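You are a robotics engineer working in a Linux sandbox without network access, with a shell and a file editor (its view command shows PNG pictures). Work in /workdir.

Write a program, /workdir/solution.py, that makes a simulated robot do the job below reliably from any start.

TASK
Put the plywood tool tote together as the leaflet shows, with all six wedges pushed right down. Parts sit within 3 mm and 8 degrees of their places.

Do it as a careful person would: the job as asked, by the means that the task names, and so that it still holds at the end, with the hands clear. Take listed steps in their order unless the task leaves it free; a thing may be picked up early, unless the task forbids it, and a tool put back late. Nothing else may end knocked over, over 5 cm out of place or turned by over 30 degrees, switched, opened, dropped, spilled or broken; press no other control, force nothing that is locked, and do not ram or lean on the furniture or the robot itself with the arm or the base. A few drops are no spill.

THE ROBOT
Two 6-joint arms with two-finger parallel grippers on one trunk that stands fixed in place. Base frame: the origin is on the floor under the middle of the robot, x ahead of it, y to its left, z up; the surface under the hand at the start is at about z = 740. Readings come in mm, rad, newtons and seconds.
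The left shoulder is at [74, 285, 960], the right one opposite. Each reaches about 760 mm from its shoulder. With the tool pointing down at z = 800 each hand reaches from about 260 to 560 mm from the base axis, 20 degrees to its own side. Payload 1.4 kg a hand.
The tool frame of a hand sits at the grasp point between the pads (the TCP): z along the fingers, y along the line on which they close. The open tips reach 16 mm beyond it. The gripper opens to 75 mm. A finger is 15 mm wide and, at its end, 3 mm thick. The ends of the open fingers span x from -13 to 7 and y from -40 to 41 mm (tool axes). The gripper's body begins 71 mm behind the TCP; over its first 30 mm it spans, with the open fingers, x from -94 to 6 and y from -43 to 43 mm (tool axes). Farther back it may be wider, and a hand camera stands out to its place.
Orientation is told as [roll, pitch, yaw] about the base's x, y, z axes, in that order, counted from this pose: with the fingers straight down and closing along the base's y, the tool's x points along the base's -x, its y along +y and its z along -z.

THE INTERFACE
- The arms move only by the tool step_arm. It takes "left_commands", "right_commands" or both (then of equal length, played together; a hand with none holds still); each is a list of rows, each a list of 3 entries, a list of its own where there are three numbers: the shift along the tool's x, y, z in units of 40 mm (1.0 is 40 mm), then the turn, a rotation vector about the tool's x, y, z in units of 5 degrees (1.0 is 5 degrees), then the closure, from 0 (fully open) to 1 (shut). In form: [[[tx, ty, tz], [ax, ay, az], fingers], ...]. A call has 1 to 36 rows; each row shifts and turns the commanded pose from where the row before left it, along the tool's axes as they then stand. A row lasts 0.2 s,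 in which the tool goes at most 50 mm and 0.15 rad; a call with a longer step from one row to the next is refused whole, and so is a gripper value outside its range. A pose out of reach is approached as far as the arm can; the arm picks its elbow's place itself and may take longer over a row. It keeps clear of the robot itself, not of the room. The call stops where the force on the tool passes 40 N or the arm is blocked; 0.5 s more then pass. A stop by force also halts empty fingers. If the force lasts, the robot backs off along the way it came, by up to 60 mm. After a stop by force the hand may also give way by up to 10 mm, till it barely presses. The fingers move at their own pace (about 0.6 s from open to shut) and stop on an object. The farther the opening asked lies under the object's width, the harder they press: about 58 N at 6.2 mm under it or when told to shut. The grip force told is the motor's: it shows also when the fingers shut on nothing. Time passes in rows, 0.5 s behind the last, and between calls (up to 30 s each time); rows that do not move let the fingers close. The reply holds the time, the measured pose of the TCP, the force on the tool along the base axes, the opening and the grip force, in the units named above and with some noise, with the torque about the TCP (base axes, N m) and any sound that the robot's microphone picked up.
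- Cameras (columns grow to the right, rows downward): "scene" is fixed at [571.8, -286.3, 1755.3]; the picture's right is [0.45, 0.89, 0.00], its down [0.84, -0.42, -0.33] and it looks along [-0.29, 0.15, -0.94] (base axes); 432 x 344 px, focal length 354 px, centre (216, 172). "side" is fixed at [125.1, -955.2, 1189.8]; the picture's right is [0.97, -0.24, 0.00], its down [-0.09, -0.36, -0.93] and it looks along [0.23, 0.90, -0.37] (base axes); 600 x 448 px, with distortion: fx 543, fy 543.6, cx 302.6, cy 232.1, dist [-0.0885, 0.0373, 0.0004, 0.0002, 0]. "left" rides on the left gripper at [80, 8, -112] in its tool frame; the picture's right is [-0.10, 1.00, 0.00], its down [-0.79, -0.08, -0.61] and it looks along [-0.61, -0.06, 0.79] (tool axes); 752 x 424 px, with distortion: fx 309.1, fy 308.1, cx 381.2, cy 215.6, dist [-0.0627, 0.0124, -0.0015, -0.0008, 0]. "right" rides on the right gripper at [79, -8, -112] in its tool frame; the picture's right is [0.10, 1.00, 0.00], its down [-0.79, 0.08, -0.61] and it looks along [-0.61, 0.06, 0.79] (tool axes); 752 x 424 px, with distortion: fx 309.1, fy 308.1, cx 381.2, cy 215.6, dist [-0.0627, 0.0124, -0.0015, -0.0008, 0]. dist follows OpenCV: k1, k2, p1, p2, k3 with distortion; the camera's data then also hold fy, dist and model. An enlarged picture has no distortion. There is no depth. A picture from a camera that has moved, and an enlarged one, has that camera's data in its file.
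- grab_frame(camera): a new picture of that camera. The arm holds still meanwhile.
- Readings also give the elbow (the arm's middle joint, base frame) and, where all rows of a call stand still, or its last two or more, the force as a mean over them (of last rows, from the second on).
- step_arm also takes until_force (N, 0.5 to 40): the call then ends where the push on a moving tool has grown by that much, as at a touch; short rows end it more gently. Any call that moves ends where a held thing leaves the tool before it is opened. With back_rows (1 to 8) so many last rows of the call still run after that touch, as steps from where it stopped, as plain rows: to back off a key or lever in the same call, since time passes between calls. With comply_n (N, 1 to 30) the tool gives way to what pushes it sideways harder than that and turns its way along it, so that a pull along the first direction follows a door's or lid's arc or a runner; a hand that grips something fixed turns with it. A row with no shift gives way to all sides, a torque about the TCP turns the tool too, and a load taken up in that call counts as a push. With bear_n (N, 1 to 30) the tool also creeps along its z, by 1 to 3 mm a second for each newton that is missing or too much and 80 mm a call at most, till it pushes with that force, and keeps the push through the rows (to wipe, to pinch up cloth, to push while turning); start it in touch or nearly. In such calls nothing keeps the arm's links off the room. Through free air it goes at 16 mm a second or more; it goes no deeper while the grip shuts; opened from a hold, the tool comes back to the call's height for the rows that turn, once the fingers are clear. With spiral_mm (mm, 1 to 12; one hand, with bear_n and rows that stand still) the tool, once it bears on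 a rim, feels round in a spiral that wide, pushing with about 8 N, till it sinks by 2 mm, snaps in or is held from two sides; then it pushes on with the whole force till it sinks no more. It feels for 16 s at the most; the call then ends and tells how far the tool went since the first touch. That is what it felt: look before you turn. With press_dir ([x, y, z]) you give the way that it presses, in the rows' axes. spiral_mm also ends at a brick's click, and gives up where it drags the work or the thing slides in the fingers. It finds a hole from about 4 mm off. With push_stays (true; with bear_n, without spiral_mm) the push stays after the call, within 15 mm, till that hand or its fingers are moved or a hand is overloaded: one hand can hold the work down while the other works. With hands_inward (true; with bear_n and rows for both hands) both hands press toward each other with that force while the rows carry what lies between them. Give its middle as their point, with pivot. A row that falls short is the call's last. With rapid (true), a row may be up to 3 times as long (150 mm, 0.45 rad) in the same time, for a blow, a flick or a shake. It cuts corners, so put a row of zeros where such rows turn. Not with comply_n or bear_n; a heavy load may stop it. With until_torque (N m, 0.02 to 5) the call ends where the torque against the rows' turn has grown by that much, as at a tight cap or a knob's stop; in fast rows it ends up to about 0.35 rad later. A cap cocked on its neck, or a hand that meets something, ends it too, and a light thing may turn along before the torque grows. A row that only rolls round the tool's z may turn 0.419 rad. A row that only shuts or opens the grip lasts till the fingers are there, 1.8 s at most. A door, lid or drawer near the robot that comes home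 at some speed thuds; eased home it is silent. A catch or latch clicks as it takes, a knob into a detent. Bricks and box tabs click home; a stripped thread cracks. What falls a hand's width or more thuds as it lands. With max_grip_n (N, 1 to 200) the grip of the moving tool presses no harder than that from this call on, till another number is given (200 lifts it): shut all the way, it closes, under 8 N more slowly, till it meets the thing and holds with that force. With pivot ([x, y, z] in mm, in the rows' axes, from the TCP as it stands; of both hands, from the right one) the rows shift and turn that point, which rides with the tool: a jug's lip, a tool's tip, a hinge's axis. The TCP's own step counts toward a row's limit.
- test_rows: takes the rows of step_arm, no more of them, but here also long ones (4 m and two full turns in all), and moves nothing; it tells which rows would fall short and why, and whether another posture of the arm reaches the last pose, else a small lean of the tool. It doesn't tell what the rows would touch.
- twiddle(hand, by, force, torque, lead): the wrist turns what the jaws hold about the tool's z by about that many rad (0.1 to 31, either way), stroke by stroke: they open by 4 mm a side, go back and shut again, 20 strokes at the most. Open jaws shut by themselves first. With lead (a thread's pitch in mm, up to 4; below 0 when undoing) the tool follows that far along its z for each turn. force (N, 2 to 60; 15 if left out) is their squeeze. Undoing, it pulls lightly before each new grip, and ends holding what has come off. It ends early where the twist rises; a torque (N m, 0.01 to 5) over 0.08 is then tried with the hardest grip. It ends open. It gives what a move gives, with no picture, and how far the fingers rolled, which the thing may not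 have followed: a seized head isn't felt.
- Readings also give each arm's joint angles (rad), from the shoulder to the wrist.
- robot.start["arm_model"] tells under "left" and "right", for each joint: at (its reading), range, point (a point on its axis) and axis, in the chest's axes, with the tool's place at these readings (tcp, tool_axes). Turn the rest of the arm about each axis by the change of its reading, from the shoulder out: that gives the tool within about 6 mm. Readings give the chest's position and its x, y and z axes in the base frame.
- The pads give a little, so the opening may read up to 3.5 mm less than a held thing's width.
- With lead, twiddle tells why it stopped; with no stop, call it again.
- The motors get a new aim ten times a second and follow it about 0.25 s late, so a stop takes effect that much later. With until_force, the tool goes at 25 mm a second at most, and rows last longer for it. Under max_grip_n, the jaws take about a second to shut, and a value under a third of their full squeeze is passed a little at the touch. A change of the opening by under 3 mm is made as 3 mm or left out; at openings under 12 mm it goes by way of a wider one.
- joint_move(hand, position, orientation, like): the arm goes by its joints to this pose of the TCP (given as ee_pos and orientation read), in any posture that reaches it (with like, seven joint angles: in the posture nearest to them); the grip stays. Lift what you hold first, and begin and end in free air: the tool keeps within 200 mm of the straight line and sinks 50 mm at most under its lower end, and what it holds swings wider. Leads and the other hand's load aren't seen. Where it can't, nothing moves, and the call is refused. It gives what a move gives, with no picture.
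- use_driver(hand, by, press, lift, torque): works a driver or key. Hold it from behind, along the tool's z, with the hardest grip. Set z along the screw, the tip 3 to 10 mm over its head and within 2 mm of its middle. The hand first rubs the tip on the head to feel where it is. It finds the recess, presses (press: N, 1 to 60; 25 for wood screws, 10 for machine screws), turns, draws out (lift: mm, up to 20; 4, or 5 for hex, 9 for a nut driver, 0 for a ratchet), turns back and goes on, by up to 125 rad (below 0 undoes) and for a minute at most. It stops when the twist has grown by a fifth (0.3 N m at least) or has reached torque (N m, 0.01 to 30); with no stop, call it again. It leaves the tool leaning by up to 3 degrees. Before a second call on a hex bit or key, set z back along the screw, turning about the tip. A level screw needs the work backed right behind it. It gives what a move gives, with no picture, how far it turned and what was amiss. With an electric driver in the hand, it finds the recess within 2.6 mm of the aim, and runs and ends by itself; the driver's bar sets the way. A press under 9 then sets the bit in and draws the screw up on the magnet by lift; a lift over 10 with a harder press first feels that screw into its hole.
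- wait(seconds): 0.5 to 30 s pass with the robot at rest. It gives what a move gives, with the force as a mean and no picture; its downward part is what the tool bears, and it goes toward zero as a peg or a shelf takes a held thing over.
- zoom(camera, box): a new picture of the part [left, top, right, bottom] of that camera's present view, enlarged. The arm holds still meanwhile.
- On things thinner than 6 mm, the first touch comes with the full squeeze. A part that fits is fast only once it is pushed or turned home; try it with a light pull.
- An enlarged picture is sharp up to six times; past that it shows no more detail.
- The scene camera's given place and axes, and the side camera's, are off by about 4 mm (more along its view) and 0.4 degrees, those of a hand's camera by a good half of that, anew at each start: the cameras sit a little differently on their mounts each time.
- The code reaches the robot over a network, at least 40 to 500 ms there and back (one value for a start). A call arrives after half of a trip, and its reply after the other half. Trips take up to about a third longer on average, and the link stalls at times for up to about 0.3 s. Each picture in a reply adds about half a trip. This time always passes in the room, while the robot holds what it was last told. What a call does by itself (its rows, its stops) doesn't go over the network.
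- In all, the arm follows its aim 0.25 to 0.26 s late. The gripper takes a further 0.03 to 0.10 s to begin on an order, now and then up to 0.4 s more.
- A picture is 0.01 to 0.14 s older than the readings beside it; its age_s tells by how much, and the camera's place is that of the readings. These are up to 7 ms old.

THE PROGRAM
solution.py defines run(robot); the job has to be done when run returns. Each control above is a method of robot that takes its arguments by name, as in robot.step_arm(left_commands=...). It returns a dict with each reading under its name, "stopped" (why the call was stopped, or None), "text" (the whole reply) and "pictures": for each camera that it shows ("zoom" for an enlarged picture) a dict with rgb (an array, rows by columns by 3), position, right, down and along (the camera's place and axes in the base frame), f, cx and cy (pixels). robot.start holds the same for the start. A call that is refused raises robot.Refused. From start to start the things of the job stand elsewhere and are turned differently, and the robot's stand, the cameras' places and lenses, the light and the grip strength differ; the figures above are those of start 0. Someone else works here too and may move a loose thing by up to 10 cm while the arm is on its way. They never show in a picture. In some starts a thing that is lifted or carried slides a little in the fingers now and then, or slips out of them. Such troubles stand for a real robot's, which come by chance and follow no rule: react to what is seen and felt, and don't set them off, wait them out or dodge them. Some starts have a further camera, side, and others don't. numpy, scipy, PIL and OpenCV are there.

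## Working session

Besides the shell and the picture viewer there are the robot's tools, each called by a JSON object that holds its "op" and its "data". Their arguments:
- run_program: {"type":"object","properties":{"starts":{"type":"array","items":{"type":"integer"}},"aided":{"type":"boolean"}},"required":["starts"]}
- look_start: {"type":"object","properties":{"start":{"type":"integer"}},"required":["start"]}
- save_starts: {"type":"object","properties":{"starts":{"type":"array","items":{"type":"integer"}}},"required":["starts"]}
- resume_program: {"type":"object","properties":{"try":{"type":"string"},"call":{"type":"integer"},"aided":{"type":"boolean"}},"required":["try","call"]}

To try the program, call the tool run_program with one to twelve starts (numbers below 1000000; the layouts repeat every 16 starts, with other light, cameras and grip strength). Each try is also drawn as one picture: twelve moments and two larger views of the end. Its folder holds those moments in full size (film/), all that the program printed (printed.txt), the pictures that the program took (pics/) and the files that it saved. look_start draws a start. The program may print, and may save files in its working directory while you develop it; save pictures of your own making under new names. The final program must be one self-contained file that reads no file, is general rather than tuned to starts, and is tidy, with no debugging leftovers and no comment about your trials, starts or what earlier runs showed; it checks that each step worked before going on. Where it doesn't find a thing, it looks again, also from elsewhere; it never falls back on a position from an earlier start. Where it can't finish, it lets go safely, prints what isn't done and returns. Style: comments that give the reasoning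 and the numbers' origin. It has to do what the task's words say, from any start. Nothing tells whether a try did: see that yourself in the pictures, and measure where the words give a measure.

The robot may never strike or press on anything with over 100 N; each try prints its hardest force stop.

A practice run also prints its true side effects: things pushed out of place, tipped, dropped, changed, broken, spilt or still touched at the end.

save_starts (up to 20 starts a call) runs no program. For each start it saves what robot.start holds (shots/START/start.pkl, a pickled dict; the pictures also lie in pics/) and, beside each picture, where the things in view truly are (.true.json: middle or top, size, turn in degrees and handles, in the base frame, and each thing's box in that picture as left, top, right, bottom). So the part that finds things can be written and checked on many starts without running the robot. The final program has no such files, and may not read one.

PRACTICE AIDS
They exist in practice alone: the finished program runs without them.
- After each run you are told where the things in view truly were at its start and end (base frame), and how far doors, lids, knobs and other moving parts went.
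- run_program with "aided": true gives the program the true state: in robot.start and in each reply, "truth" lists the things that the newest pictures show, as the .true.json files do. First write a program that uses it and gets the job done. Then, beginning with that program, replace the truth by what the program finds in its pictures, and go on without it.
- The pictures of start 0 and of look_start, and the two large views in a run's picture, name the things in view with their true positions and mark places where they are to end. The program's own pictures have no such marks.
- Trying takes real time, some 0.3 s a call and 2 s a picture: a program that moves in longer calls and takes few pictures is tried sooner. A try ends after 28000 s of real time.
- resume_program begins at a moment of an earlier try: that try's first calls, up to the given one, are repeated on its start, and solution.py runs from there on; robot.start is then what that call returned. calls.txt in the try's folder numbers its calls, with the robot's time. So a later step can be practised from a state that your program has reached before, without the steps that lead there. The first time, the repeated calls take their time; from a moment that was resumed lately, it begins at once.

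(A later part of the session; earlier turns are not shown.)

```bash
cd /workdir; cat src/i_plan.py
```

```text
# ---------------------------------------------------------------------------
# Choosing a hand and a grasp
# ---------------------------------------------------------------------------

# T is the hand in the part's frame and width the part's between the pads; come and span are the same
# before the fingers shut. They come and go wider than the part by gape. Depth is the way from where
# the fingertips first pass the part.
GRASP = np.dtype([("T", float, (4, 4)), ("width", float), ("come", float, (4, 4)), ("span", float),
                  ("gape", float), ("depth", float), ("cost", float)])


def pinches(shape, tips, axis, width, leans, cost, down=-Z, gape=16.0):
    """Grasps that close along axis with the fingertips at one of the tips, turned about that axis
    by leans (degrees) from the direction down. Those are left out where the part is in the hand's way."""
    grasps = []
    for tip, lean, y in itertools.product(np.array(tips, float), leans, (axis, -axis)):
        z = rot(axis * lean * DEG) @ down
        backs = np.arange(160.0)
        depth = backs[shape.distance(tip - np.outer(backs, z)) < 5].max()
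        T = pose(tip - FINGERTIP * z, np.c_[cross(y, z), y, z])
        grasps.append((T, width, T, width, gape, depth, cost(tip, lean)))
    grasps = np.array(grasps, GRASP)
    centres, radii = hand_balls(width + 2.0, len(grasps))
    room = shape.distance(carried(grasps["T"], centres).reshape(-1, 3)).reshape(len(grasps), -1) - 1.2 * radii
    return grasps[room.min(1) > 0.5]


def bar_grasps(axis, width, down, depth, rolls):
    """Far out the hand can only point outward, so it may come rolled round the bar. The shutting
    pads roll the bar flat, unless they come within some 13 degrees of its diagonal."""
    flat = pinches(BAR, [x * X + depth * down for x in (-124, 124)], axis, width, range(-60, 61, 10),
                   lambda tip, lean: abs(lean) / 100 + 0.2 - depth / 30, down)
    grasps, rolls = np.tile(flat, len(rolls)), np.repeat(rolls, len(flat)) * DEG
    grasps["come"][:, :3] = Rotation.from_rotvec(np.outer(rolls, X)).as_matrix() @ grasps["T"][:, :3]
    grasps["span"] = width * np.cos(rolls) + (36 - width) * np.abs(np.sin(rolls))
    grasps["cost"] += 2 * np.abs(rolls)
    return grasps


def backed(hands, way):
    """Hand poses drawn back along the fingers."""
    hands = hands.copy()
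    hands[..., :3, 3] -= np.asarray(way)[..., None] * hands[..., :3, 2]
    return hands


def upright(tip, lean):
    return tip[2] / 60 + abs(tip[0]) / 60 + abs(lean) / 100


# The fingertips touch first, so they are put near the line of the push that seats the part.
GRASPS = {
    FLOOR: pinches(FLOOR, [(x, y, 24) for x in (-131, 131) for y in (-TENON_Y, TENON_Y)], Y, 26, range(-60, 61, 10),
                   lambda tip, lean: abs(lean) / 100),
    END: pinches(END, [(0, 0, z) for z in (70, 85, 100)], Y, 9, range(-50, 51, 10), upright),
    # Far out the hand has to lean out of a side's plane; it then holds the tooth between the two upper slots.
    SIDE: np.concatenate([pinches(SIDE, [(x, 0, z) for x in (-60, 0, 60) for z in (22, 32)], Y, 9, range(-60, 61, 10), upright),
                          pinches(SIDE, [(0, 0, 39)], X, 56.6, range(-55, 56, 5), lambda tip, lean: 1.2 + abs(lean) / 50, gape=5.5)]),
    DIVIDER: pinches(DIVIDER, [(0, 0, 22), (0, 0, 32)], Y, 9, range(-60, 61, 10), upright),
    BAR: np.concatenate([bar_grasps(Y, 20, -Z, 6, [0, -13, 13, -26, 26]), bar_grasps(Y, 20, -Z, 1, [0]),
                         bar_grasps(Z, 16, Y, 6, [-22, -30, -38]), bar_grasps(Z, 16, -Y, 6, [22, 30, 38])]),
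    WEDGE: np.concatenate([pinches(WEDGE, [(x, 0, z) for x in (-3, 0, 3) for z in (10, 16)], Y, 16, range(-100, 101, 5),
                                   lambda tip, lean: tip[2] / 30 + abs(tip[0]) / 10),
                           pinches(WEDGE, [(0, y, z) for y in (-3, 0, 3) for z in (10, 16)], X, 12, range(-130, 131, 5),
                                   lambda tip, lean: tip[2] / 30 + abs(tip[1]) / 10)] +
                          # One that lies close to something may have to be taken by either end of its head.
                          [pinches(WEDGE, [(0, 0, 3), (0, 0, 23)], axis, width, [s * a for s in (1, -1) for a in range(70, 131, 10)],
                                   lambda tip, lean: 1.2) for axis, width in ((Y, 16), (X, 12))])}
HOVER = 35.0    # how far from the part they wait for the first look

# For each kind of seat: the part's points that have to meet their openings, the mm left to go
# at each such meeting, and the newtons that push it home, try after try.
JOINTS = {"end": ([(-TENON_Y, 0, 30), (TENON_Y, 0, 30)], [38], (5, 7, 8)),
          "wedge": ([(0, 0, -SHANK)], [SHANK], (12, 18, 26)),
          "side": ([(-END_X, 0, 0), (END_X, 0, 0)], [54, 27], (4, 8, 14)),
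          "divider": ([(-SIDE_Y, 0, 0), (SIDE_Y, 0, 0)], [54, 27], (4, 8, 14)),
          "bar": ([(138, 0, 0)], [247, 38], (0, 0, 0, 0, 0)),
          "block": ([(0, 0, -SHANK)], [SHANK], (2, 5)),
          "holder": ([(-30, 0, 0), (30, 0, 0)], [16], (2, 5)),
          "rest": ([(-70, 0, 0), (70, 0, 0)], [0], (1.5,)),
          "table": ([(0, 0, 0)], [0], (1.5,))}
# A part may go in askew, which gains the arm 4 mm of reach a degree, and be let go before it
# binds. The height that it turns about; then degrees of tilt and of yaw, and the mm left to go.
WEDGE_ASKEW = (-5, [(tilt, yaw, min(abs(tilt) + 1.3 * abs(yaw), 14) * (abs(tilt) > 3 or yaw != 0))
                    for tilt in (-3, 0, 3, 6, 9, 12) for yaw in (0, -4, 4, -8, 8)])
ASKEW = {"wedge": WEDGE_ASKEW, "block": WEDGE_ASKEW, "bar": (0, [(0, 0, 0), (2, 0, 0), (4, 0, 0)]),
         "rest": (0, [(0, 0, 0), (0, 0, 4)] + [(s * tilt, 0, tilt / 8) for tilt in (13, 26, 35) for s in (1, -1)])}
# What the ends sweep as they go on, with room for the hands, in the floor's frame.
BUILDING_ROOM = Shape([box(-200, 200, -100, 100, 0, 150)])


class Seat:
    """Where a part belongs on a body, and the straight way (in that body's axes) by which it gets there."""

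    def __init__(self, kind, shape, on, local, way=-Z, left=0.0, cost=0.0):
        self.kind, self.shape, self.on, self.local, self.way = kind, shape, on, local, way
        keys, self.gates, self.pushes = JOINTS[kind]
        self.keys = np.array(keys, float) * (np.sign(local[:3, 0] @ way) if kind == "bar" else 1)
        self.depth, self.left, self.cost = self.gates[0], left, cost
        self.part, self.tries = None, 0

    def is_done(self):
        return self.part is not None and self.part.home is not None

    def aside(self):
        """Where a part waits beside its way in: an end clear of the table, a wedge clear of the end."""
        return 8.0 * Z * (self.kind == "end") + 6 * np.sign(self.local[0, 3]) * self.on.T[:3, 0] * (self.kind == "wedge")

    def facing(self, part):
        """The seat, straight, for the part the way round that it is."""
        return max(self.ways()[:2], key=lambda way: np.trace(way.at()[:3, :3].T @ part.T[:3, :3]))

    def direction(self):
        return self.on.T[:3, :3] @ self.way

    def at(self, short=0.0):
        return shifted(self.on.T @ self.local, -short * self.direction())

    def ways(self):
        """The seat with the part either way round, straight first and then ever more askew."""
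        height, options = ASKEW.get(self.kind, (0, [(0, 0, 0)]))
        outward = np.sign(self.on.T[0, 1]) * X      # turning about this swings the part's foot away from the robot
        ways = []
        for tilt, yaw, left in options:
            turn = (outward * tilt + Z * yaw) * DEG
            T = twisted(self.local, np.r_[0, 0, 0, turn], apply(self.local, height * Z))
            cost = abs(tilt) / (5 if self.depth else 20) + abs(yaw) / 4 + 0.5 * bool(left)
            way = rot(turn) @ self.way if self.depth else self.way
            ways += [Seat(self.kind, self.shape, self.on, T @ half, way, left, cost) for half in (np.eye(4), HALF_TURN)]
        return sorted(ways, key=lambda way: way.cost)


class Planner(Survey):
    def strain(self, arm, hands, opening, bodies, allow):
        """How ill each hand pose suits the arm: near 0 with room all round, infinite where it doesn't fit.
        The margins that are asked for shrink as allow goes from 0 to 1."""
        cost = np.full(len(hands), np.inf)
        q = arm.reach(hands)
        left = spare(q) / DEG
        able = left > 5 - 4 * allow
        if able.any():
            centres, radii = arm.balls(q[able], np.broadcast_to(opening, len(hands))[able], load=False)
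            # The fingertips are placed by sight; farther from them, errors of angle add up.
            need = 1.2 + 0.06 * norm(centres - carried(hands[able], FINGERTIP * Z[None]), axis=2)
            room = (clearance(centres, radii, bodies) - np.minimum(need, 14)).min(1)
            cost[able] = np.where(room > -2.5 * allow, np.exp(-np.maximum(room, -3) / 4), np.inf) + 1.5 * np.exp(-(left[able] - 5) / 10)
        return cost

    def rate(self, arm, stages, bodies, allow=0.0):
        """The worst strain over the stages, each hand poses and openings."""
        worst = np.zeros(len(stages[0][0]))
        for hands, opening in stages:
            k = np.isfinite(worst)
            if k.any():
                worst[k] = np.maximum(worst[k], self.strain(arm, hands[k], np.broadcast_to(opening, len(k))[k], bodies, allow))
        return worst

    def is_blind(self, arm, hands, point, bodies):
        """At which of the hand poses the bodies hide the point from the hand's camera."""
        return ~unhidden(point, (hands @ arm.camera.local)[:, :3, 3], bodies)

    def rate_taking(self, arm, part, grasps, allow=0.0):
        hands, wide = part.T @ grasps["come"], grasps["span"] + grasps["gape"]
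        stages = [(backed(hands, share * (grasps["depth"] + HOVER)), wide) for share in (0, 1, 0.33, 0.67)]
        stages += [(shifted(hands, up * Z), grasps["width"]) for up in (15, 30)]
        bodies = self.obstacles(arm, [part], other=False)
        costs = self.rate(arm, stages, bodies, allow)
        if part.shape is WEDGE:     # it is small enough to be hidden altogether
            costs += sum(2.5 * self.is_blind(arm, poses, apply(part.T, 16 * Z) + 4 * Z, bodies) for poses, _ in stages[:2])
        return costs

    def rate_seating(self, arm, part, way, grasps, allow=0.0):
        hands = way.at(way.left) @ grasps["T"]
        stages = [(backed(hands, share * (grasps["depth"] + 15)), grasps["width"] + grasps["gape"]) for share in (0, 1, 0.5)]
        stages += [(way.at(short) @ grasps["T"], grasps["width"]) for short in np.linspace(way.left, way.depth + 15, 4)[1:]]
        bodies = self.obstacles(arm, [part], other=False)
        costs = self.rate(arm, stages, bodies, allow)
        if way.kind in ("wedge", "block"):
            # The camera should see the tip over its hole; within 20 degrees of the wedge's axis the head hides it.
            over = way.at(SHANK + 6)
            eyes = (grasps["T"] @ arm.camera.local)[:, :3, 3] + SHANK * Z
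            costs += 1.5 * self.is_blind(arm, over @ grasps["T"], apply(over, -SHANK * Z), bodies)
            costs += 0.6 * (eyes[:, 2] > np.cos(20 * DEG) * norm(eyes, axis=1))
        if way.kind == "bar":       # it is pushed from its rear end, and in a grip in which it can't roll
            costs[(grasps["T"][:, 0, 3] * way.keys[0, 0] > 0) | (grasps["span"] > grasps["width"] + 3.5)] = np.inf
        return 1.5 * costs + way.cost

    def shunning(self, arm, hands):
        """A cost for hand poses within some 50 mm and 20 degrees of one at which a move has failed."""
        costs = np.zeros(len(hands))
        for T in arm.failures:
            squared_angle = 3 - (hands[:, :3, :3] * T[:3, :3]).sum((1, 2))
            costs += 2.5 * np.exp(-(norm(hands[:, :3, 3] - T[:3, 3], axis=1) / 50) ** 2 - squared_angle / (20 * DEG) ** 2)
        return costs

    def plan(self, parts, seats, allow=0.0):
        """For each part and seat that one grip can join: cost, arm, grasp, and the way into the seat."""
        plans, grasps = {}, GRASPS[seats[0].shape] if seats else None
        takings = [np.array([self.rate_taking(arm, part, grasps, allow) + self.shunning(arm, part.T @ grasps["come"]) for part in parts])
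                   + grasps["cost"] for arm in self.arms] if parts and seats else []
        for seat in seats:
            for way in seat.ways():
                for arm, taking in zip(self.arms, takings):
                    # Grasps that can't better any plan so far are not rated.
                    best = np.array([plans.get((part, seat), (np.inf,))[0] for part in parts])
                    able = (taking + way.cost + 0.5 < np.minimum(best, best.min() + 3)[:, None]).any(0)
                    if able.any():
                        costs = (taking[:, able] + self.rate_seating(arm, parts[0], way, grasps[able], allow) +
                                 self.shunning(arm, way.at() @ grasps["T"][able]))
                        for part, row, least in zip(parts, costs, best):
                            if row.min() < least:
                                plans[part, seat] = (row.min(), arm, grasps[able][row.argmin()], way)
        return plans

    def hole_seats(self):
        return [Seat("block", WEDGE, self.block, inv(self.block.T) @ T) for T in self.free_holes()]

    def seats(self):
        """The leaflet's steps 2 to 7; within a step the order is free, and the bar may go in from either end."""
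        floor, across = self.floor, rot(Z * np.pi / 2)
        return [[Seat("end", END, floor, pose((s * END_X, 0, 0), across), -s * X) for s in (1, -1)],
                [Seat("wedge", WEDGE, floor, pose((s * HOLE_X, t * TENON_Y, DECK_Z))) for s in (1, -1) for t in (1, -1)],
                [Seat("side", SIDE, floor, pose((0, s * SIDE_Y, DECK_Z))) for s in (-1, 1)],
                [Seat("divider", DIVIDER, floor, pose((s * DIVIDER_X, 0, DECK_Z), across)) for s in (1, -1)],
                [Seat("bar", BAR, floor, pose((0, 0, WINDOW_Z)), s * X) for s in (1, -1)],
                [Seat("wedge", WEDGE, self.bar, pose((s * HOLE_X, 0, 8))) for s in (1, -1)]]

    def spare_parts(self, shape):
        return [part for part in self.of(shape) if not any(seat.part is part for step in self.steps for seat in step)]

    def open_seats(self):
        """What is left of the first step that isn't done."""
        for step in self.steps:
            todo = [seat for seat in step if not seat.is_done()]
            if len(todo) > (step[0].kind == "bar"):
                return todo
        return []

    def rest_seats(self):
        """Places to lay the bar down: on the table, or on its rest."""
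        places = [Body("table", None, T) for T in self.clearings(BAR, LIES[BAR][:1])[:25]]
        return [Seat("rest", BAR, place, np.eye(4)) for place in places] + [Seat("rest", BAR, self.rest, pose(27 * Z))]

    def table_seats(self, lies):
        return [Seat("table", WEDGE, Body("table"), T) for T in self.clearings(WEDGE, lies)[:90]]

    def clearings(self, shape, lies):
        """Poses on the table that are well away from all else and from the tote to come."""
        low, high = self.table_top
        places = self.random.uniform((*low, -np.pi), (600, high[1], np.pi), (int(25 * shape.radius), 3))
        poses = np.array([pose((x, y, TABLE + height), rot(Z * yaw) @ R)
                          for (x, y, yaw), (R, height) in zip(places, itertools.cycle(lies))])
        points = carried(poses, shape.outline[::3])
        bodies = self.things + [self.trunk, Body("", BUILDING_ROOM, self.floor.T)]
        room = clearance(points, np.zeros(points.shape[1]), bodies, table=False).min(1)
        return poses[(room > 25) & ((points[..., :2] > low) & (points[..., :2] < high)).all((1, 2))]

    def places_to_lay(self, shape):
        """Lists of places where a part can be put down and taken anew, the safer ones first."""
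        if shape is WEDGE:
            return [self.hole_seats(), self.table_seats(WEDGE_LIES[:1]), self.table_seats(WEDGE_LIES[1:])]
        if shape is BAR:
            return [self.rest_seats()]
        return [[Seat("holder", shape, holder, pose((along * (shape.high[0] - 48), y, 9)))       # both ribs still hold it
                 for holder, y, along in itertools.product(self.of(HOLDER), HOLDER_SLOTS.values(), (0, -1, 1))
                 if not any(panel.parent is holder and abs(panel.local[1, 3] - y) < 20 for panel in self.things)]]

    def plan_among(self, things, *arguments):
        """The plans that there would be if these things stood on the bench."""
        now, self.things = self.things, things
        try:
            return self.plan(*arguments)
        finally:
            self.things = now

    def by_way_of(self, parts, stops, seats, allow, things):
        """The first of two moves that bring a part to one of the seats, with a change of grip at one of the stops."""
        moves, tried = [], set()
        for (part, stop), plan in sorted(self.plan(parts, stops, allow).items(), key=lambda item: item[1][0]):
            if stop not in tried and len(moves) < 4 and len(tried) < 30:
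                tried.add(stop)
                others = [thing for thing in things if thing is not part]
                onward = self.plan_among(others, [Body(part.name, part.shape, stop.at())], seats, allow)
                moves += [(plan[0] + min(o[0] for o in onward.values()), (part, stop) + plan)] if onward else []
        return min(moves, key=lambda move: move[0])[1] if moves else None

    def tidying_move(self, allow):
        """Loose wedges go into their block first: there they are out of the ends' way, can't be knocked over,
        and stand as the seats want them. The bar is moved while it can be reached, if the tote will hide it."""
        wedges = [w for w in self.spare_parts(WEDGE) if w.parent is not self.block and w is not self.waiting]
        holes = self.hole_seats()
        plans = self.plan(wedges, holes, allow)
        if plans:
            key = min(plans, key=lambda k: plans[k][0])
            return key + plans[key]
        # One that lies badly is laid down at a better angle, from where it goes into a hole or at least onto its tip.
        move = wedges and (self.by_way_of(wedges, self.table_seats(WEDGE_LIES), holes, allow, self.things) or
                           self.by_way_of(wedges, self.table_seats(WEDGE_LIES[1:]), self.table_seats(WEDGE_LIES[:1])[:30], allow, self.things))
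        if move or any(seat.part for seat in self.steps[0]):
            return move
        later = [Body("", seat.shape, seat.local, seat.on) for step in self.steps[:4] for seat in step]
        later += [thing for thing in self.things if thing.shape not in (END, SIDE, DIVIDER)]
        if not self.plan_among(later, [self.bar], self.steps[4], allow):
            return self.by_way_of([self.bar], self.rest_seats(), self.steps[4], allow, later)
        return None

    def building_move(self, allow):
        todo = self.open_seats()
        parts = self.spare_parts(todo[0].shape)
        plans = self.plan(parts, todo, allow)
        # A change of grip comes first if without it a seat would get no part, or a part that is needed no seat.
        bare = [seat for seat in todo if not any((part, seat) in plans for part in parts)]
        idle = [part for part in parts if not any((part, seat) in plans for seat in todo)]
        if not plans or (len(parts) == len(todo) and (bare or idle)):
            move = None
            for stops in self.places_to_lay(todo[0].shape):
                move = move or self.by_way_of(idle or parts, stops, bare or todo, allow, self.things)
            self.waiting = move and move[0]
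            if move or not plans:
                return move
        if todo[0].kind == "bar":
            key = min(plans, key=lambda k: plans[k][0])
        else:
            # Of the best way to share the parts out, the hardest move comes first, while there is most room.
            shares = min(itertools.permutations(parts, len(todo)),
                         key=lambda share: sum(plans.get(key, (20,))[0] for key in zip(share, todo)))
            key = max((key for key in zip(shares, todo) if key in plans), key=lambda k: plans[k][0])
        return key + plans[key]

    def next_move(self):
        """Part, seat, cost, arm, grasp and way. Narrower margins are taken only where the full ones give nothing."""
        for kind_of_move, allow in itertools.product((self.tidying_move, self.building_move), (0.0, 0.6)):
            move = kind_of_move(allow)
            if move:
                return move
        raise Trouble(f"no hand can bring a {self.open_seats()[0].kind} to its place")
```

```bash
cd /workdir; cat src/j_work.py
```

```text
# ---------------------------------------------------------------------------
# Taking a part and setting it in
# ---------------------------------------------------------------------------

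IN_PLANE = np.array([1, 0, 1, 0, 1, 0])     # the pads square a part up; only these ways can it lie off between them


def offsets(part, way, up=0.0):
    """How far the part's key points lie short of their seat, and how they lie beside the way there."""
    gaps = apply(way.at(), way.keys) + up * Z - apply(part.T, way.keys)
    short = gaps @ way.direction()
    return short, gaps - np.outer(short, way.direction())


class Worker(Planner):
    # Seeing the part

    def views(self, arm, part, eyes, points, whole, get):
        """Pictures for placing a part: a wedge needs an enlarged one, the other parts fill the view as it is."""
        pictures = [get(arm.camera)] if whole or part.shape is not WEDGE else []
        if part.shape is WEDGE:
            pictures.append(get(arm.camera, corners_of([part]), 32))
        return pictures + [get(eye, points, 45) for eye in eyes]

    def place(self, pictures, part, guesses):
        """Fits all that is in view. The part has few edges beside the rest, so it also gets a search of its own
        from each guess (a pose on its parent and its looseness) till one fits well; later ones have to do clearly better."""
        part.local, basis = guesses[0]
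        fit = self.fit(pictures, {part: basis}, 3)
        best = joint = (fit.seen(part)[1] + 0.03, part.local)
        for k, (part.local, looseness) in enumerate(guesses):
            count, share = Fit(pictures, [part], self.hiders(), {part: looseness}, 4).seen(part)
            best = max(best, (share * (count > 0.6 * fit.seen(part)[0]) - 0.07 * k, part.local), key=lambda b: b[0])
            if best[0] > 0.8:
                break
        part.local = best[1]
        return fit if best is joint else self.fit(pictures, {part: basis / 3}, 1)

    def is_plausible(self, fit, bodies):
        """Where things are right, 60 % or more of their edges are found, and elsewhere some 30 %."""
        count, share = fit.seen(*bodies)
        return count < 12 or share > 0.42

    def check_seen(self, fit, bodies, name):
        if not self.is_plausible(fit, bodies):
            raise Trouble(f"the {name} is not where it should be")

    def sight(self, arm, part, whole):
        """Places the hand and a part that it is about to take."""
        play = ((0.6, 0.4, 0.3), (1, 1, 2)) if part.shape is WEDGE else ((1, 0.3, 0), (0.1, 0, 0.2))
        pictures = self.views(arm, part, [], None, whole, self.picture)
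        fit = self.fit(pictures, {part: loose(*play, part.T)} if part.parent and part.home is None else {}, 3)
        if part.shape is WEDGE and not self.is_plausible(fit, [part]):
            self.lose(part)
        self.check_seen(fit, [part], part.name)

    def in_hand(self, arm, slip):
        """How a held part may lie between the pads: it slides by slip mm and swings about the fingertips.
        The bar, held by two edges, may also have rolled a little."""
        part = arm.held
        basis = loose((slip, 0.3, slip), (0.6, 1.5 * slip, 0.7), arm.hand.T, apply(arm.hand.T, FINGERTIP * Z) - part.T[:3, 3])
        return np.hstack([basis, loose(0, (2 * slip, 0, 0), part.T)]) if arm.holds_by_edges() else basis

    def watch(self, arm, eyes=(), points=None, whole=False, slip=0.8):
        """Places the held part and what is round it, by the hand's own camera and the other eyes."""
        part, meant = arm.held, arm.grasp["T"]
        if not arm.has_hold():
            raise Trouble(f"the {part.name} has slipped out")
        off = difference(inv(arm.lie @ meant), np.eye(4))
        local = arm.lie if part.shape is BAR else inv(meant @ twisted(np.eye(4), off * IN_PLANE))
        pictures = self.views(arm, part, eyes, points, whole, self.picture)
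        fit = self.place(pictures, part, [(local, self.in_hand(arm, slip)), (local, self.in_hand(arm, 5))])
        # The hand's own camera gives the same picture each time, with the same error in depth, which mustn't add up.
        if eyes or norm(apply(part.local, part.shape.corners) - apply(local, part.shape.corners), axis=1).max() > 2:
            arm.lie = part.local
        say("     in hand", (difference(inv(part.local @ meant), np.eye(4)) / SHIFT_TURN).round(1), fit.seen(part))
        return fit

    def inspect(self, arm, part, seat, eyes=()):
        """Places a part that has been let go, as it was left or in its seat. Returns whether it is right in."""
        way = seat.facing(part)
        if arm is None:
            arm = max(self.arms, key=lambda a: a.sign * part.T[1, 3] - 1000 * bool(a.held))
            self.hand_view(arm, apply(part.T, part.shape.outline), 150 + part.shape.radius)
        gap = min(norm(way.at()[:3, 3] - part.T[:3, 3]), 20)
        basis = loose(1 + np.abs(way.direction()) * gap / 3, 1.5 + gap / 3)
        points = self.focus(way, part, 0)
        if sum(self.count_seen(p, part) for p in self.views(arm, part, eyes, points, False, self.imagined)) < 20:
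            self.hand_view(arm, apply(part.T, part.shape.outline), 150)
        pictures = self.views(arm, part, eyes, points, False, self.picture)
        seated = way.local if part.parent else way.at()
        fit = self.place(pictures, part, [(part.local, basis), (seated, loose(1, 1.5))])
        short, beside = offsets(part, way)
        say("   left at", short.round(1), (beside @ way.on.T[:3, :3]).round(1).tolist(),
            (difference(part.T, way.at())[3:] @ way.on.T[:3, :3] / DEG).round(1), fit.seen(part))
        if not fit.agrees([part], 10, 0.42):
            self.lose(part)
            raise Trouble(f"the {part.name} hasn't stayed where it was put")
        if part.parent is None:     # one picture tells its height badly, but it lies on the table
            part.T = twisted(way.at(), difference(part.T, way.at()) * (1, 1, 0, 0, 0, 1))
        # Well within the task's 3 mm and 8 degrees; a wedge has to be down to what a picture can tell.
        return (short.max() < (1.0 if part.shape is WEDGE else 1.8) and short.min() > -3 and
                norm(beside, axis=1).max() < 2.8 and norm(difference(part.T, way.at())[3:]) < 6 * DEG)

    def focus(self, way, part, gate):
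        """What an enlarged picture has to show of the part and its seat."""
        keys = np.vstack([apply(way.at(short), way.keys) for short in (gate - 16, gate + 10)])
        return np.vstack([keys - 40 * Z, keys + 25 * Z]) if part.shape is BAR else np.vstack([keys, corners_of([part])])

    # Taking

    def make_room(self, arm, hands):
        """Sends the other arm away if it is near any of these poses."""
        angles = np.array([arm.angles(T) for T in hands])
        if not arm.other.busy and self.room(arm, angles, arm.other.bodies, table=False).min() < 28:
            self.park(arm.other)

    def withdraw(self, arm):
        """Takes the hand out of a tight place, by the way that was noted on going in."""
        way_out, arm.way_out, arm.busy = arm.way_out, None, False
        if way_out is not None:
            if arm.push.any():
                arm.relax()
            must(arm.line(way_out, 10, 0.5))

    def close_on(self, arm, part, grasp):
        """Brings the open fingers round the part, by sight, and shuts them."""
        def hand(back=0.0):
            return backed(part.T @ grasp["come"], back)

        def slip():
            return inv(hand(back)) @ arm.hand.T

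        def miss():
            return np.abs((apply(slip(), FINGERTIP * Z) - FINGERTIP * Z) / (2.0, 1.5, 2.5)).max()

        arm.opening, arm.grasp = grasp["span"] + grasp["gape"], grasp.copy()
        arm.grasp["T"], arm.grasp["width"] = grasp["come"], grasp["span"]
        arm.failures.append(hand())     # till it has worked
        self.make_room(arm, [hand(), hand(grasp["depth"])])
        self.travel(arm, arm.angles(hand(grasp["depth"] + HOVER)))
        self.sight(arm, part, True)
        if self.rate_taking(arm, part, np.array([grasp]), 1.0)[0] == np.inf:
            raise Trouble(f"the {part.name} can't be taken as planned")
        arm.way_out = hand(grasp["depth"] + HOVER)
        must(arm.line(hand(grasp["depth"] + 3), 15, 1.0, 3))
        self.sight(arm, part, False)
        for back in [grasp["depth"] + 3, 0] if grasp["gape"] < 10 else [0]:       # fingers that enter slots are lined up first
            for _ in range(2):
                must(arm.settle(hand(back), miss))
                self.sight(arm, part, False)
                say("take miss", round(miss(), 2), difference(slip(), np.eye(4)) / SHIFT_TURN)
                if miss() < 1.2:
                    break
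        arm.lie = inv(grasp["come"] @ twisted(np.eye(4), difference(slip(), np.eye(4)) * IN_PLANE))
        arm.set_opening(0)
        say("gap", arm.gap)
        if part.shape is BAR:
            arm.follow_roll()
        if not arm.has_hold():
            arm.set_opening(grasp["span"] + grasp["gape"])
            self.doubted.add(part)
            raise Trouble(f"the fingers have missed the {part.name}")
        arm.failures.pop()

    def take(self, arm, part, grasp, lift):
        self.close_on(arm, part, grasp)
        part.parent, part.local, part.home = arm.hand, arm.lie, None
        arm.held, arm.way_out = part, None
        if lift:
            must(arm.line(shifted(arm.hand.T, lift * Z), 6, 0.6))
        self.watch(arm, slip=1.0 if grasp["span"] == grasp["width"] else 2.0)

    # Setting in

    def best_way(self, arm, seat):
        """The way into the seat that suits the part as it really lies in the hand, or None."""
        grasp = np.array([arm.grasp])
        grasp["T"], grasp["span"] = inv(arm.held.local), grasp["width"] + 4 * arm.holds_by_edges()
        for allow in (0.0, 1.0):
            best = (np.inf, None)
            for way in seat.ways():
                if way.cost < best[0]:
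                    best = min(best, (self.rate_seating(arm, arm.held, way, grasp, allow)[0], way), key=lambda b: b[0])
            if best[1]:
                return best[1]
        return None

    def bring(self, arm, seat):
        """Carries the held part to just before its seat, with a look from higher up on the way in case
        someone has moved things. Returns the way in, or None if there is none with this grip."""
        def waiting(way, up):
            return shifted(way.at(way.depth + 15), up * Z + (1 + up / 20) * way.aside()) @ inv(arm.held.local)

        way = self.best_way(arm, seat)
        if way is None or seat.part is arm.held:        # the latter is in its seat already, but not right in
            return way
        self.make_room(arm, [waiting(way, 0), way.at(way.left) @ inv(arm.held.local)])
        for up in (60, 85, 40):
            q = arm.reach(waiting(way, up), 2)
            if spare(q) > 0 and self.room(arm, q, self.obstacles(arm, other=False))[0] > 15:
                self.travel(arm, q)
                self.check_seen(self.watch(arm, whole=True), self.group(seat.on), seat.on.name)
                way = self.best_way(arm, seat)
                break
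        if way:
            self.travel(arm, arm.angles(waiting(way, 0)))
            arm.way_out = waiting(way, 0)
        return way

    def footholds(self, arm, margin):
        """Angles that have the shut fingertips 18 mm over the floor, between its feet. Room between
        the ends is scarce, so the poses with the best margin(angles) are varied over a few rounds."""
        low, high = np.array([(-np.pi, 0, -np.pi, -60, -48), (np.pi, 60 * DEG, np.pi, 60, 48)])
        numbers = self.random.uniform(low, high, (1500, 5))
        for _ in range(4):
            azimuth, lean, spin, x, y = numbers.T
            T = np.tile(np.eye(4), (len(x), 1, 1))
            T[:, :3, :3] = Rotation.from_euler("ZYZ", np.c_[azimuth, np.pi - lean, spin]).as_matrix()
            T[:, :3, 3] = apply(self.floor.T, np.c_[x, y, np.full(len(x), DECK_Z + 18)])
            q = arm.reach(backed(T, FINGERTIP))
            able = spare(q) > 10 * DEG
            if not able.any():
                return q[able]
            q, margins = q[able], margin(q[able])
            best = numbers[able][np.argsort(-np.minimum(margins, 4))[:40]]
            numbers = np.clip(np.repeat(best, 8, 0) + self.random.normal(0, 0.04 * (high - low), (8 * len(best), 5)), low - (9, 0, 9, 0, 0), high + (9, 0, 9, 0, 0))
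        return q

    def helper_for(self, arm, way, gate):
        """Brings the other hand to where its camera best shows how the held part meets the gate. For an end
        it also holds the floor down, which is too light to stay put. Returns the further cameras to use."""
        part, other, holds = arm.held, arm.other, way.kind == "end"
        across = np.eye(3) - 0.7 * np.outer(way.direction(), way.direction())

        def doubt():
            pictures = self.views(arm, part, [other.camera], self.focus(way, part, gate), True, self.imagined)
            shown = self.in_view(pictures)
            fit = Fit(pictures, shown, self.hiders(), self.freedoms(pictures, shown, {part: self.in_hand(arm, 2)}), 0)
            spreads = fit.doubt_between(part, way.on, apply(part.T, way.keys), fit.foreseen())
            return np.sqrt(np.linalg.eigvalsh(across @ spreads @ across).max())

        def margin(qs):
            centres, radii = other.balls(qs, other.opening)
            apart = clearance(centres, radii, ghosts, 50, table=False).min(1)
            return np.minimum(clearance(centres, radii, bodies).min(1) - (11 if holds else 25), (apart - 30) / 2)

        if way.kind not in ("end", "side", "divider", "bar", "wedge"):     # the other seats are roomy
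            return []
        ghosts = []     # the working arm all along its way
        for short in np.linspace(way.left, gate + 15, 2 + int(gate / 80)):
            arm.show(arm.angles(way.at(short) @ inv(part.local)))
            ghosts += [Body("", body.shape, body.T) for body in arm.bodies + [part]]
        arm.show(arm.q, arm.aim - arm.q)
        bodies, other.opening = self.obstacles(other), 0 if holds else 75
        middle = self.focus(way, part, gate).mean(0)
        options = self.footholds(other, margin) if holds else self.viewpoints(other, middle, 200, 460, 15)
        q = self.best_of(other, options, lambda qs: margin(qs) > 0, lambda: 8 * doubt(), 20)
        if q is None:
            say("no helper")
            self.park(other)
            return [self.scene]
        self.travel(other, q)
        self.fit([self.picture(other.camera)], tries=3)
        say("doubt with other", doubt())
        if holds:
            height = apply(inv(self.floor.T), apply(other.hand.T, FINGERTIP * Z))[2] - DECK_Z
            other.busy, other.way_out = True, shifted(other.hand.T, 8 * Z)
            down = shifted(other.hand.T, -height * Z)
            must(other.line(down, 6))
            must(other.line(down, force=-14 * Z, shake=0.5, calm=3))
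        return [other.camera]

    def feed(self, arm, way):
        """Lines the held part up before each gate, eases it through, and pushes it home. Returns the further cameras used."""
        part = arm.held
        up = 4.0 * (way.kind == "end")      # an end is lined up clear of the table, where nothing drags it
        lead = 3.5 * (way.kind in ("end", "bar"))       # a tongue may still stick on its chamfer

        def hand(short, aside=0.0 * Z):
            return shifted(way.at(short), aside) @ inv(part.local)

        def miss():
            beside = offsets(part, way, up)[1] * (1, 1, 0.3 if up else 1)
            return norm(beside, axis=1).max() / (1.6 if part.shape in (BAR, END) else 1.2)

        def look(gate, whole=False):
            fit = self.watch(arm, eyes, self.focus(way, part, gate), whole)
            self.check_seen(fit, self.group(way.on), way.on.name)
            short, beside = offsets(part, way)
            arm.way_out = shifted(arm.hand.T, way.aside() - max(way.depth + 18 - short.min(), 0) * way.direction())
            say("   at", short.round(1), (beside @ way.on.T[:3, :3]).round(1).tolist(),
                (difference(part.T, way.at())[3:] @ way.on.T[:3, :3] / DEG).round(1), "bias", (arm.bias / DEG).round(1))
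            return short.max()

        def push(short, newtons, aside=0.0 * Z, pace=4):
            point = apply(way.at(short), way.keys).mean(0)
            must(arm.line(hand(short, aside), pace, 1.0, 3, newtons * way.direction() - 3 * Z * bool(up), point))

        def passes(gate):
            for _ in range(3):
                must(arm.settle(hand(gate + 5.5, up * Z), miss))
                look(gate)
                if miss() < 1:
                    break
            if up:
                must(arm.line(hand(gate + 7, -1.5 * Z), 3, 0.8, 2))
                push(gate + 7, 0)
                push(gate - 14, 4)
            else:
                push(gate - lead - 7, 0, pace=3)
            aside = np.zeros(3)
            for radius in (2.5, 3.5, 5):
                if look(gate) < gate - lead - 2.5:
                    return True
                # It has met the rim. Pressed on lightly, it is slid toward the opening and round it.
                aside = np.clip(aside + offsets(part, way)[1].mean(0), -6, 6)
                push(gate - lead - 1, 2.5, aside)
                must(arm.stir(way.direction(), radius))
                say("   stirred", radius, aside.round(1))
            return look(gate) < gate - lead - 2.5

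        arm.busy = True
        gates = [gate for gate in way.gates if way.left + 3 < gate < offsets(part, way)[0].max() + 6]
        eyes = self.helper_for(arm, way, (gates + [0])[0])
        look((gates + [0])[0], True)
        for gate in gates:
            if way.kind == "bar" and gate != gates[0]:
                # Borne on the window's sill, the bar adds more to the tote's hold on the table than to its drag.
                for short in np.linspace(gates[0] - 15, gate + 20, 5)[1:]:
                    must(arm.line(hand(short, -3 * Z), 8, 0.8, 1))
                    if look(gates[0]) > short + 20:
                        raise Trouble("the bar drags the tote along")
                eyes = self.helper_for(arm, way, gate)
                look(gate)
            if not any(passes(gate) for _ in range(3)):
                raise Trouble(f"the {part.name} doesn't go in")
        beyond = 0.0
        for newtons in [0] if way.left else way.pushes:
            push(way.left - beyond, newtons)
            short = look(0)
            if (-0.8 if part.shape is BAR else -np.inf) < short < 0.8:
                break
            beyond += short * (part.shape is BAR)       # it has no stop, and friction holds it back
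        arm.relax()
        if way.depth and short > way.gates[-1] - 2.5:
            raise Trouble(f"the {part.name} isn't far enough in to be let go")
        return eyes

    def let_go(self, arm, way):
        part = arm.held
        part.ride_on(way.on if way.on.shape else None)
        arm.held, arm.way_out = None, backed(arm.hand.T, arm.grasp["depth"] + 15)
        arm.set_opening(arm.grasp["width"] + arm.grasp["gape"])
        self.withdraw(arm)

    def press(self, part, seat, newtons):
        """Presses the middle of the part's top down with shut fingertips. Returns the arm that did, if one can."""
        way, top = seat.facing(part), np.array([0, 0, part.shape.high[2]])
        turns = Rotation.from_euler("ZYZ", self.random.uniform((-np.pi, 130 * DEG, -np.pi), (np.pi, np.pi, np.pi), (900, 3))).as_matrix()
        # Leaning fingertips touch with the lowest side of their 12 x 6 mm end.
        touch = np.c_[np.tanh(-4 * turns[:, 2, :2]) * (5, 2.5) - (0.7, 0), np.full(len(turns), FINGERTIP)]

        def hands(T, up):
            poses = np.tile(np.eye(4), (len(turns), 1, 1))
            poses[:, :3, :3], poses[:, :3, 3] = turns, apply(T, top) + up * Z - (turns @ touch[..., None])[..., 0]
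            return poses

        costs = []
        for arm in self.arms:
            stages = [(hands(way.at(), 3), 0.0), (hands(part.T, 25), 0.0)]
            costs.append(self.rate(arm, stages, self.obstacles(arm, [part], other=False), 0.3) + 3 * (1 + turns[:, 2, 2]) +
                         0.1 * np.nan_to_num(travel_time(arm.reach(stages[1][0]), arm.q)))
        which, k = np.unravel_index(np.argmin(costs), (2, len(turns)))
        if costs[which][k] == np.inf:
            return None
        arm = self.arms[which]
        say("PRESS", arm.side, newtons, "lean", round(angle_between(turns[k, :, 2], -Z) / DEG), round(costs[which][k], 1))
        arm.opening = 0
        self.make_room(arm, [hands(part.T, 0)[k]])
        self.travel(arm, arm.angles(hands(part.T, 25)[k]))
        self.inspect(arm, part, seat)
        arm.way_out, over = hands(part.T, 30)[k], hands(part.T, 5)[k]
        must(arm.settle(over, lambda: norm((arm.hand.T @ (*touch[k], 1) - over @ (*touch[k], 1))[:2]) / 1.5))
        must(arm.line(hands(part.T, 0)[k], 3, 0.8))
        goal = way.at(max(offsets(part, way)[0].mean() - 15, 0))       # on a part that is stuck, each mm more adds 0.6 N
        for force in (2, newtons):
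            must(arm.line(hands(goal, 0)[k], 4, 0.8, 3, -force * Z, apply(goal, top)))
        self.withdraw(arm)
        return arm
```

```bash
cd /workdir; cat src/k_job.py
```

```text
# ---------------------------------------------------------------------------
# Finding again what has been moved or dropped
# ---------------------------------------------------------------------------

class Finder(Worker):
    def close_views(self, points):
        """Close pictures of the points: from above, and then from each free hand."""
        yield self.picture(self.scene, points, 60)
        for arm in sorted(self.arms, key=lambda a: -a.sign * points[:, 1].mean()):
            try:
                if not arm.held:
                    self.hand_view(arm, points, 200)
                    yield self.picture(arm.camera, points, 60)
            except Trouble:
                pass

    def is_there(self, part):
        for picture in self.close_views(apply(part.T, part.shape.outline)):
            count, share = self.fit([picture]).seen(part)
            if count >= 25 and not 0.4 < share < 0.6:
                return share > 0.5
        return True

    def find_in_seat(self, part):
        """Looks whether a part that has gone from beside an open seat has dropped into it, or part of the way."""
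        seats = [seat for step in self.steps for seat in step if seat.shape is part.shape and not seat.part]
        seat = min(seats, key=lambda seat: norm(seat.at()[:3, 3] - part.T[:3, 3]), default=None)
        if seat is None or norm(seat.at()[:3, 3] - part.T[:3, 3]) > seat.depth + 40:
            return False
        way, before = seat.facing(part), part.T
        guesses = [before] + [way.at(short) for short in np.arange(0, min(seat.depth, 60), 8)]
        points = np.vstack([apply(T, part.shape.outline) for T in (before, way.at())])
        for picture in itertools.islice(self.close_views(points), 1, None):
            found = []
            for part.T in guesses:
                fit = Fit([picture], [part], self.hiders() + [part], {part: loose(1.2 + 2.5 * np.abs(way.direction()), 3)}, 3)
                if fit.agrees([part], 25, 0.65) and offsets(part, way)[0].max() < seat.depth:
                    found.append((fit.score, part.T))
            if found:
                part.T = max(found, key=lambda f: f[0])[1]
                part.ride_on(seat.on)
                self.things.append(part)
                seat.part, seat.tries = part, 0
                return True
        part.T = before
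        return False

    def find_on_table(self, part):
        """Looks for a panel or the bar round where it was, standing or lying."""
        area = around(part.T[:3, 3], 200)
        for picture in itertools.chain([self.overview()], self.hand_views(area, 165)):
            for R, height in LIES[part.shape]:
                part.T = pose((*part.T[:2, 3], TABLE + height), R)
                if self.spot(picture, [part], area, (0, 2 * np.pi)):
                    return
        raise Trouble(f"the {part.name} is not to be found")

    def take_stock(self):
        overview = self.overview()
        for root in [self.floor, self.block, self.rest] + self.of(HOLDER):
            group = [root] + [thing for thing in self.group(root) if thing is not root]
            fit = self.fit([self.picture(self.scene, corners_of(group), 40)], {root: on_table(3, 1.5)})
            if not fit.agrees(group, 30, 0.5) and not fit.agrees([root], 30, 0.6):
                near, far = around(root.T[:3, 3], 130), around(root.T[:3, 3], 300)
                turns = heading(root.T) + np.array([-70, 70]) * DEG
                views = itertools.chain([(overview, near), (overview, far)], ((p, far) for p in self.hand_views(near, 165)))
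                if not any(self.spot(picture, group, area, turns) for picture, area in views):
                    raise Trouble(f"the {root.name} is not to be seen")
        for part in [thing for thing in self.things if thing in self.doubted and thing.shape in GRASPS]:
            if part is not self.floor and not any(arm.held is part for arm in self.arms) and not self.is_there(part):
                say("LOST", part.name, part.T[:3, 3].round())
                self.lose(part)
        while self.missing:
            part = self.missing[0]
            if part.shape is WEDGE:     # the search for one may have turned up another as well
                count = 7 - sum(other.shape is WEDGE for other in self.missing)
                if len(self.of(WEDGE)) < count and not self.find_in_seat(part):
                    self.find_wedges(part.T[:3, 3], count)
            elif not self.find_in_seat(part):
                self.find_on_table(part)
            say("FOUND", self.things[-1].name, self.things[-1].T[:3, 3].round(), self.things[-1].T[2, :3].round(1))
            self.missing.pop(0)
        self.doubted = set()


# ---------------------------------------------------------------------------
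# The whole job
# ---------------------------------------------------------------------------

# A smooth run takes some 40 steps; these limits only end one that gets nowhere.
MOST_STEPS, MOST_TROUBLES, MOST_IN_A_ROW = 200, 25, 4


class Job(Finder):
    upset = 0       # steps that have gone wrong in a row
    troubles = 0    # and in all

    def take_next(self):
        part, seat, cost, arm, grasp, way = self.next_move()
        say("=====", seat.kind, seat.at()[:3, 3].round(), "part", part.T[:3, 3].round(), arm.side, round(cost, 1), "left", way.left, "ask", way.cost,
            "lean", round(angle_between((way.at() @ grasp["T"])[:3, 2], -Z) / DEG), "w", grasp["width"])
        arm.goal, arm.tries = seat, 0
        self.take(arm, part, grasp, 66 if part.parent is self.floor and part.shape is not WEDGE else 32)

    def set_down(self, arm):
        """Puts what the arm holds into the seat that it is meant for or, failing that, where it can be taken anew."""
        part, arm.tries = arm.held, arm.tries + 1
        if arm.tries == 3 and arm.goal.kind == "wedge":     # what it is to hold may have slid over its hole
            for seat in self.steps[4] if arm.goal.on is self.bar else self.steps[0]:
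                if seat.part:
                    seat.part.home = None
        places = self.places_to_lay(part.shape)
        for seat in itertools.chain([arm.goal] * (arm.tries <= 2), *(places if arm.tries <= 3 else places[::-1])):
            way = self.bring(arm, seat)
            if way:
                break
        else:
            raise Trouble(f"the {part.name} can't be put anywhere")
        say("  way", way.kind, "left", way.left, "ask", way.cost)
        arm.failures.append(way.at() @ inv(part.local))     # till it has worked
        try:
            eyes = self.feed(arm, way)
            arm.failures.pop()
        except Trouble:
            # A part that is in its joint would drag the tote along if it were drawn out; it is let go and pressed home.
            if not (arm.has_hold() and way.depth and offsets(part, way)[0].min() < way.gates[-1] - 5):
                raise
            arm.relax()
            eyes = []
        self.let_go(arm, way)
        for other in itertools.chain(*self.steps):
            if other is seat:
                seat.part, seat.tries = part, seat.tries * (seat.part is part)
            elif other.part is part:
                other.part = None
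        right_in = self.inspect(arm, part, seat, eyes)
        self.withdraw(arm.other)
        if seat.part and right_in and not (way.left and part.shape is WEDGE):      # that one hasn't been pushed yet
            part.home = seat.facing(part).local
        if seat.kind == "block" and not right_in and offsets(part, seat.facing(part))[0].max() > 4:
            self.inspect(self.press(part, seat, 4), part, seat)

    def drive_home(self, seat):
        """Works on a part that is in its seat but not right in. If that is of no use, it is taken out again."""
        part, seat.tries = seat.part, seat.tries + 1
        pushed_by_hand = seat.kind in ("end", "bar")
        if seat.tries > len(seat.pushes) and not pushed_by_hand:
            seat.part = None
        elif self.inspect(None if pushed_by_hand else self.press(part, seat, seat.pushes[seat.tries - 1]), part, seat):
            part.home = seat.facing(part).local
        elif pushed_by_hand:
            plan = self.plan([part], [seat], 0.6).get((part, seat))
            if plan is None:
                raise Trouble(f"the {part.name} can't be pushed right in")
            _, arm, grasp, _ = plan
            arm.goal, arm.tries = seat, 0
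            self.take(arm, part, grasp, 0)

    def drag_back(self):
        """Slides the tote back to where its floor lay, which leaves the hands most room and reach.
        It is drawn by a tenon, or by an end once that is wedged."""
        way = difference(self.floor_place, self.floor.T)
        moves = [twisted(self.floor.T, way * share) @ inv(self.floor.T) for share in (0.5, 1)]
        handles = [self.floor] + [seat.part for seat in self.steps[0] if all(wedge.is_done() for wedge in self.steps[1])]
        options = []
        for arm, part in itertools.product(self.arms, handles):
            grasps = GRASPS[part.shape]
            hands, wide = part.T @ grasps["T"], grasps["width"] + grasps["gape"]
            stages = [(backed(move @ hands, back), wide) for move in moves for back in (0, grasps["depth"] + 15)]
            costs = (self.rate_taking(arm, part, grasps, 0.3) + grasps["cost"] + self.shunning(arm, hands) +
                     self.rate(arm, stages, self.obstacles(arm, self.group(self.floor), other=False), 0.3))
            options.append((costs.min(), arm, part, grasps[costs.argmin()]))
        cost, arm, part, grasp = min(options, key=lambda option: option[0])
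        say("DRAG", way[:2].round(), round(way[5] / DEG), arm.side, part.name, round(cost, 1))
        if cost == np.inf:
            return
        self.close_on(arm, part, grasp)
        before = arm.hand.T
        stopped = arm.line(moves[-1] @ before, 6, 0.6, 3)
        arm.relax()
        gone = difference(arm.hand.T @ inv(before) @ self.floor.T, self.floor.T)
        self.floor.T = twisted(self.floor.T, gone * (1, 1, 0, 0, 0, 1))
        arm.way_out = backed(arm.hand.T, grasp["depth"] + 15)
        arm.set_opening(grasp["width"] + grasp["gape"])
        self.withdraw(arm)
        must(stopped)
        self.take_stock()

    def regroup(self):
        """Gets the hands out of the work and looks at the whole bench again."""
        for arm in self.arms:
            if arm.held and arm.gap < 4:
                part, arm.held = arm.held, None
                self.lose(part)
            elif arm.held and not arm.has_hold():       # it has turned in the fingers, and is only laid down
                arm.grasp["width"], arm.tries = arm.gap + 1, 3
        for arm in sorted(self.arms, key=lambda a: a.held is None):
            self.withdraw(arm)
        self.take_stock()
        way = difference(self.floor_place, self.floor.T)
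        if (norm(way[:3]) > 25 or abs(way[5]) > 12 * DEG) and not any(arm.held for arm in self.arms):
            self.drag_back()

    def review(self):
        """A last look at the tote from either side. Returns whether every part is still in its place."""
        for arm in self.arms:
            points = corners_of(self.group(self.floor))
            self.hand_view(arm, points[arm.sign * (points[:, 1] - self.floor.T[1, 3]) > 0], 240)
        self.doubted &= set(self.group(self.floor))
        if self.doubted:
            say("DOUBTED", [(t.name, t.T[:3, 3].round()) for t in self.doubted])
            self.take_stock()
        return not self.open_seats()

    def step(self):
        """Does the next thing that there is to do. Returns whether the tote is finished."""
        holding = [arm for arm in self.arms if arm.held]
        unfinished = [seat for seat in self.open_seats() if seat.part]
        if not self.steps:
            self.survey()
            self.steps = self.seats()
        elif self.upset:
            self.regroup()
        elif holding:
            self.set_down(holding[0])
        elif unfinished:
            self.drive_home(unfinished[0])
        elif not self.open_seats():
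            return self.review()
        elif self.doubted:
            say("DOUBTED", [(t.name, t.T[:3, 3].round()) for t in self.doubted])
            self.regroup()
        else:
            self.take_next()
        return False

    def attempt(self, action):
        """Runs the action and notes whether it has gone wrong; a fit that breaks down counts as that, too."""
        try:
            result, self.upset = action(), 0
            return result
        except (Trouble, self.robot.Refused, ValueError) as trouble:
            say("TROUBLE", trouble)
            print(f"Hitch: {trouble}.")
            self.upset, self.troubles = self.upset + 1, self.troubles + 1
            return None

    def stand_down(self):
        """Lays down what is still held, and takes the hands away."""
        for arm in self.arms * 3:
            self.attempt(lambda: self.withdraw(arm))
            if arm.held and arm.gap > 4:
                arm.tries = max(arm.tries, 3)
                self.attempt(lambda: self.set_down(arm))
        for arm in self.arms:
            if arm.held:        # no place will take it: it is lowered onto whatever is under it
                drop = next(mm for mm in range(0, 900, 2) if clearance(
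                    corners_of([arm.held])[None] - mm * Z, np.zeros(len(arm.held.shape.corners)), self.obstacles(arm)).min() < 3)
                self.attempt(lambda: arm.line(shifted(arm.hand.T, -drop * Z), 6))
                arm.held.ride_on(None)
                arm.held = None
                self.attempt(lambda: arm.set_opening(75))
        for arm in self.arms * 2:
            self.attempt(lambda: self.park(arm, 105))

    def work(self):
        finished = False
        for _ in range(MOST_STEPS):
            finished = self.attempt(self.step)
            if finished or self.upset >= MOST_IN_A_ROW or self.troubles >= MOST_TROUBLES:
                break
        self.stand_down()
        if finished:
            print("The tote is together and all six wedges are down.")
        else:
            left = [seat.kind for step in self.steps for seat in step if not seat.is_done()]
            left = [kind for k, kind in enumerate(left) if kind != "bar" or "bar" in left[:k]]
            print("Not done: " + (", ".join(left) or "the last check" if self.steps else "the parts were not all found") + ".")


def run(robot):
    Job(robot).work()
```

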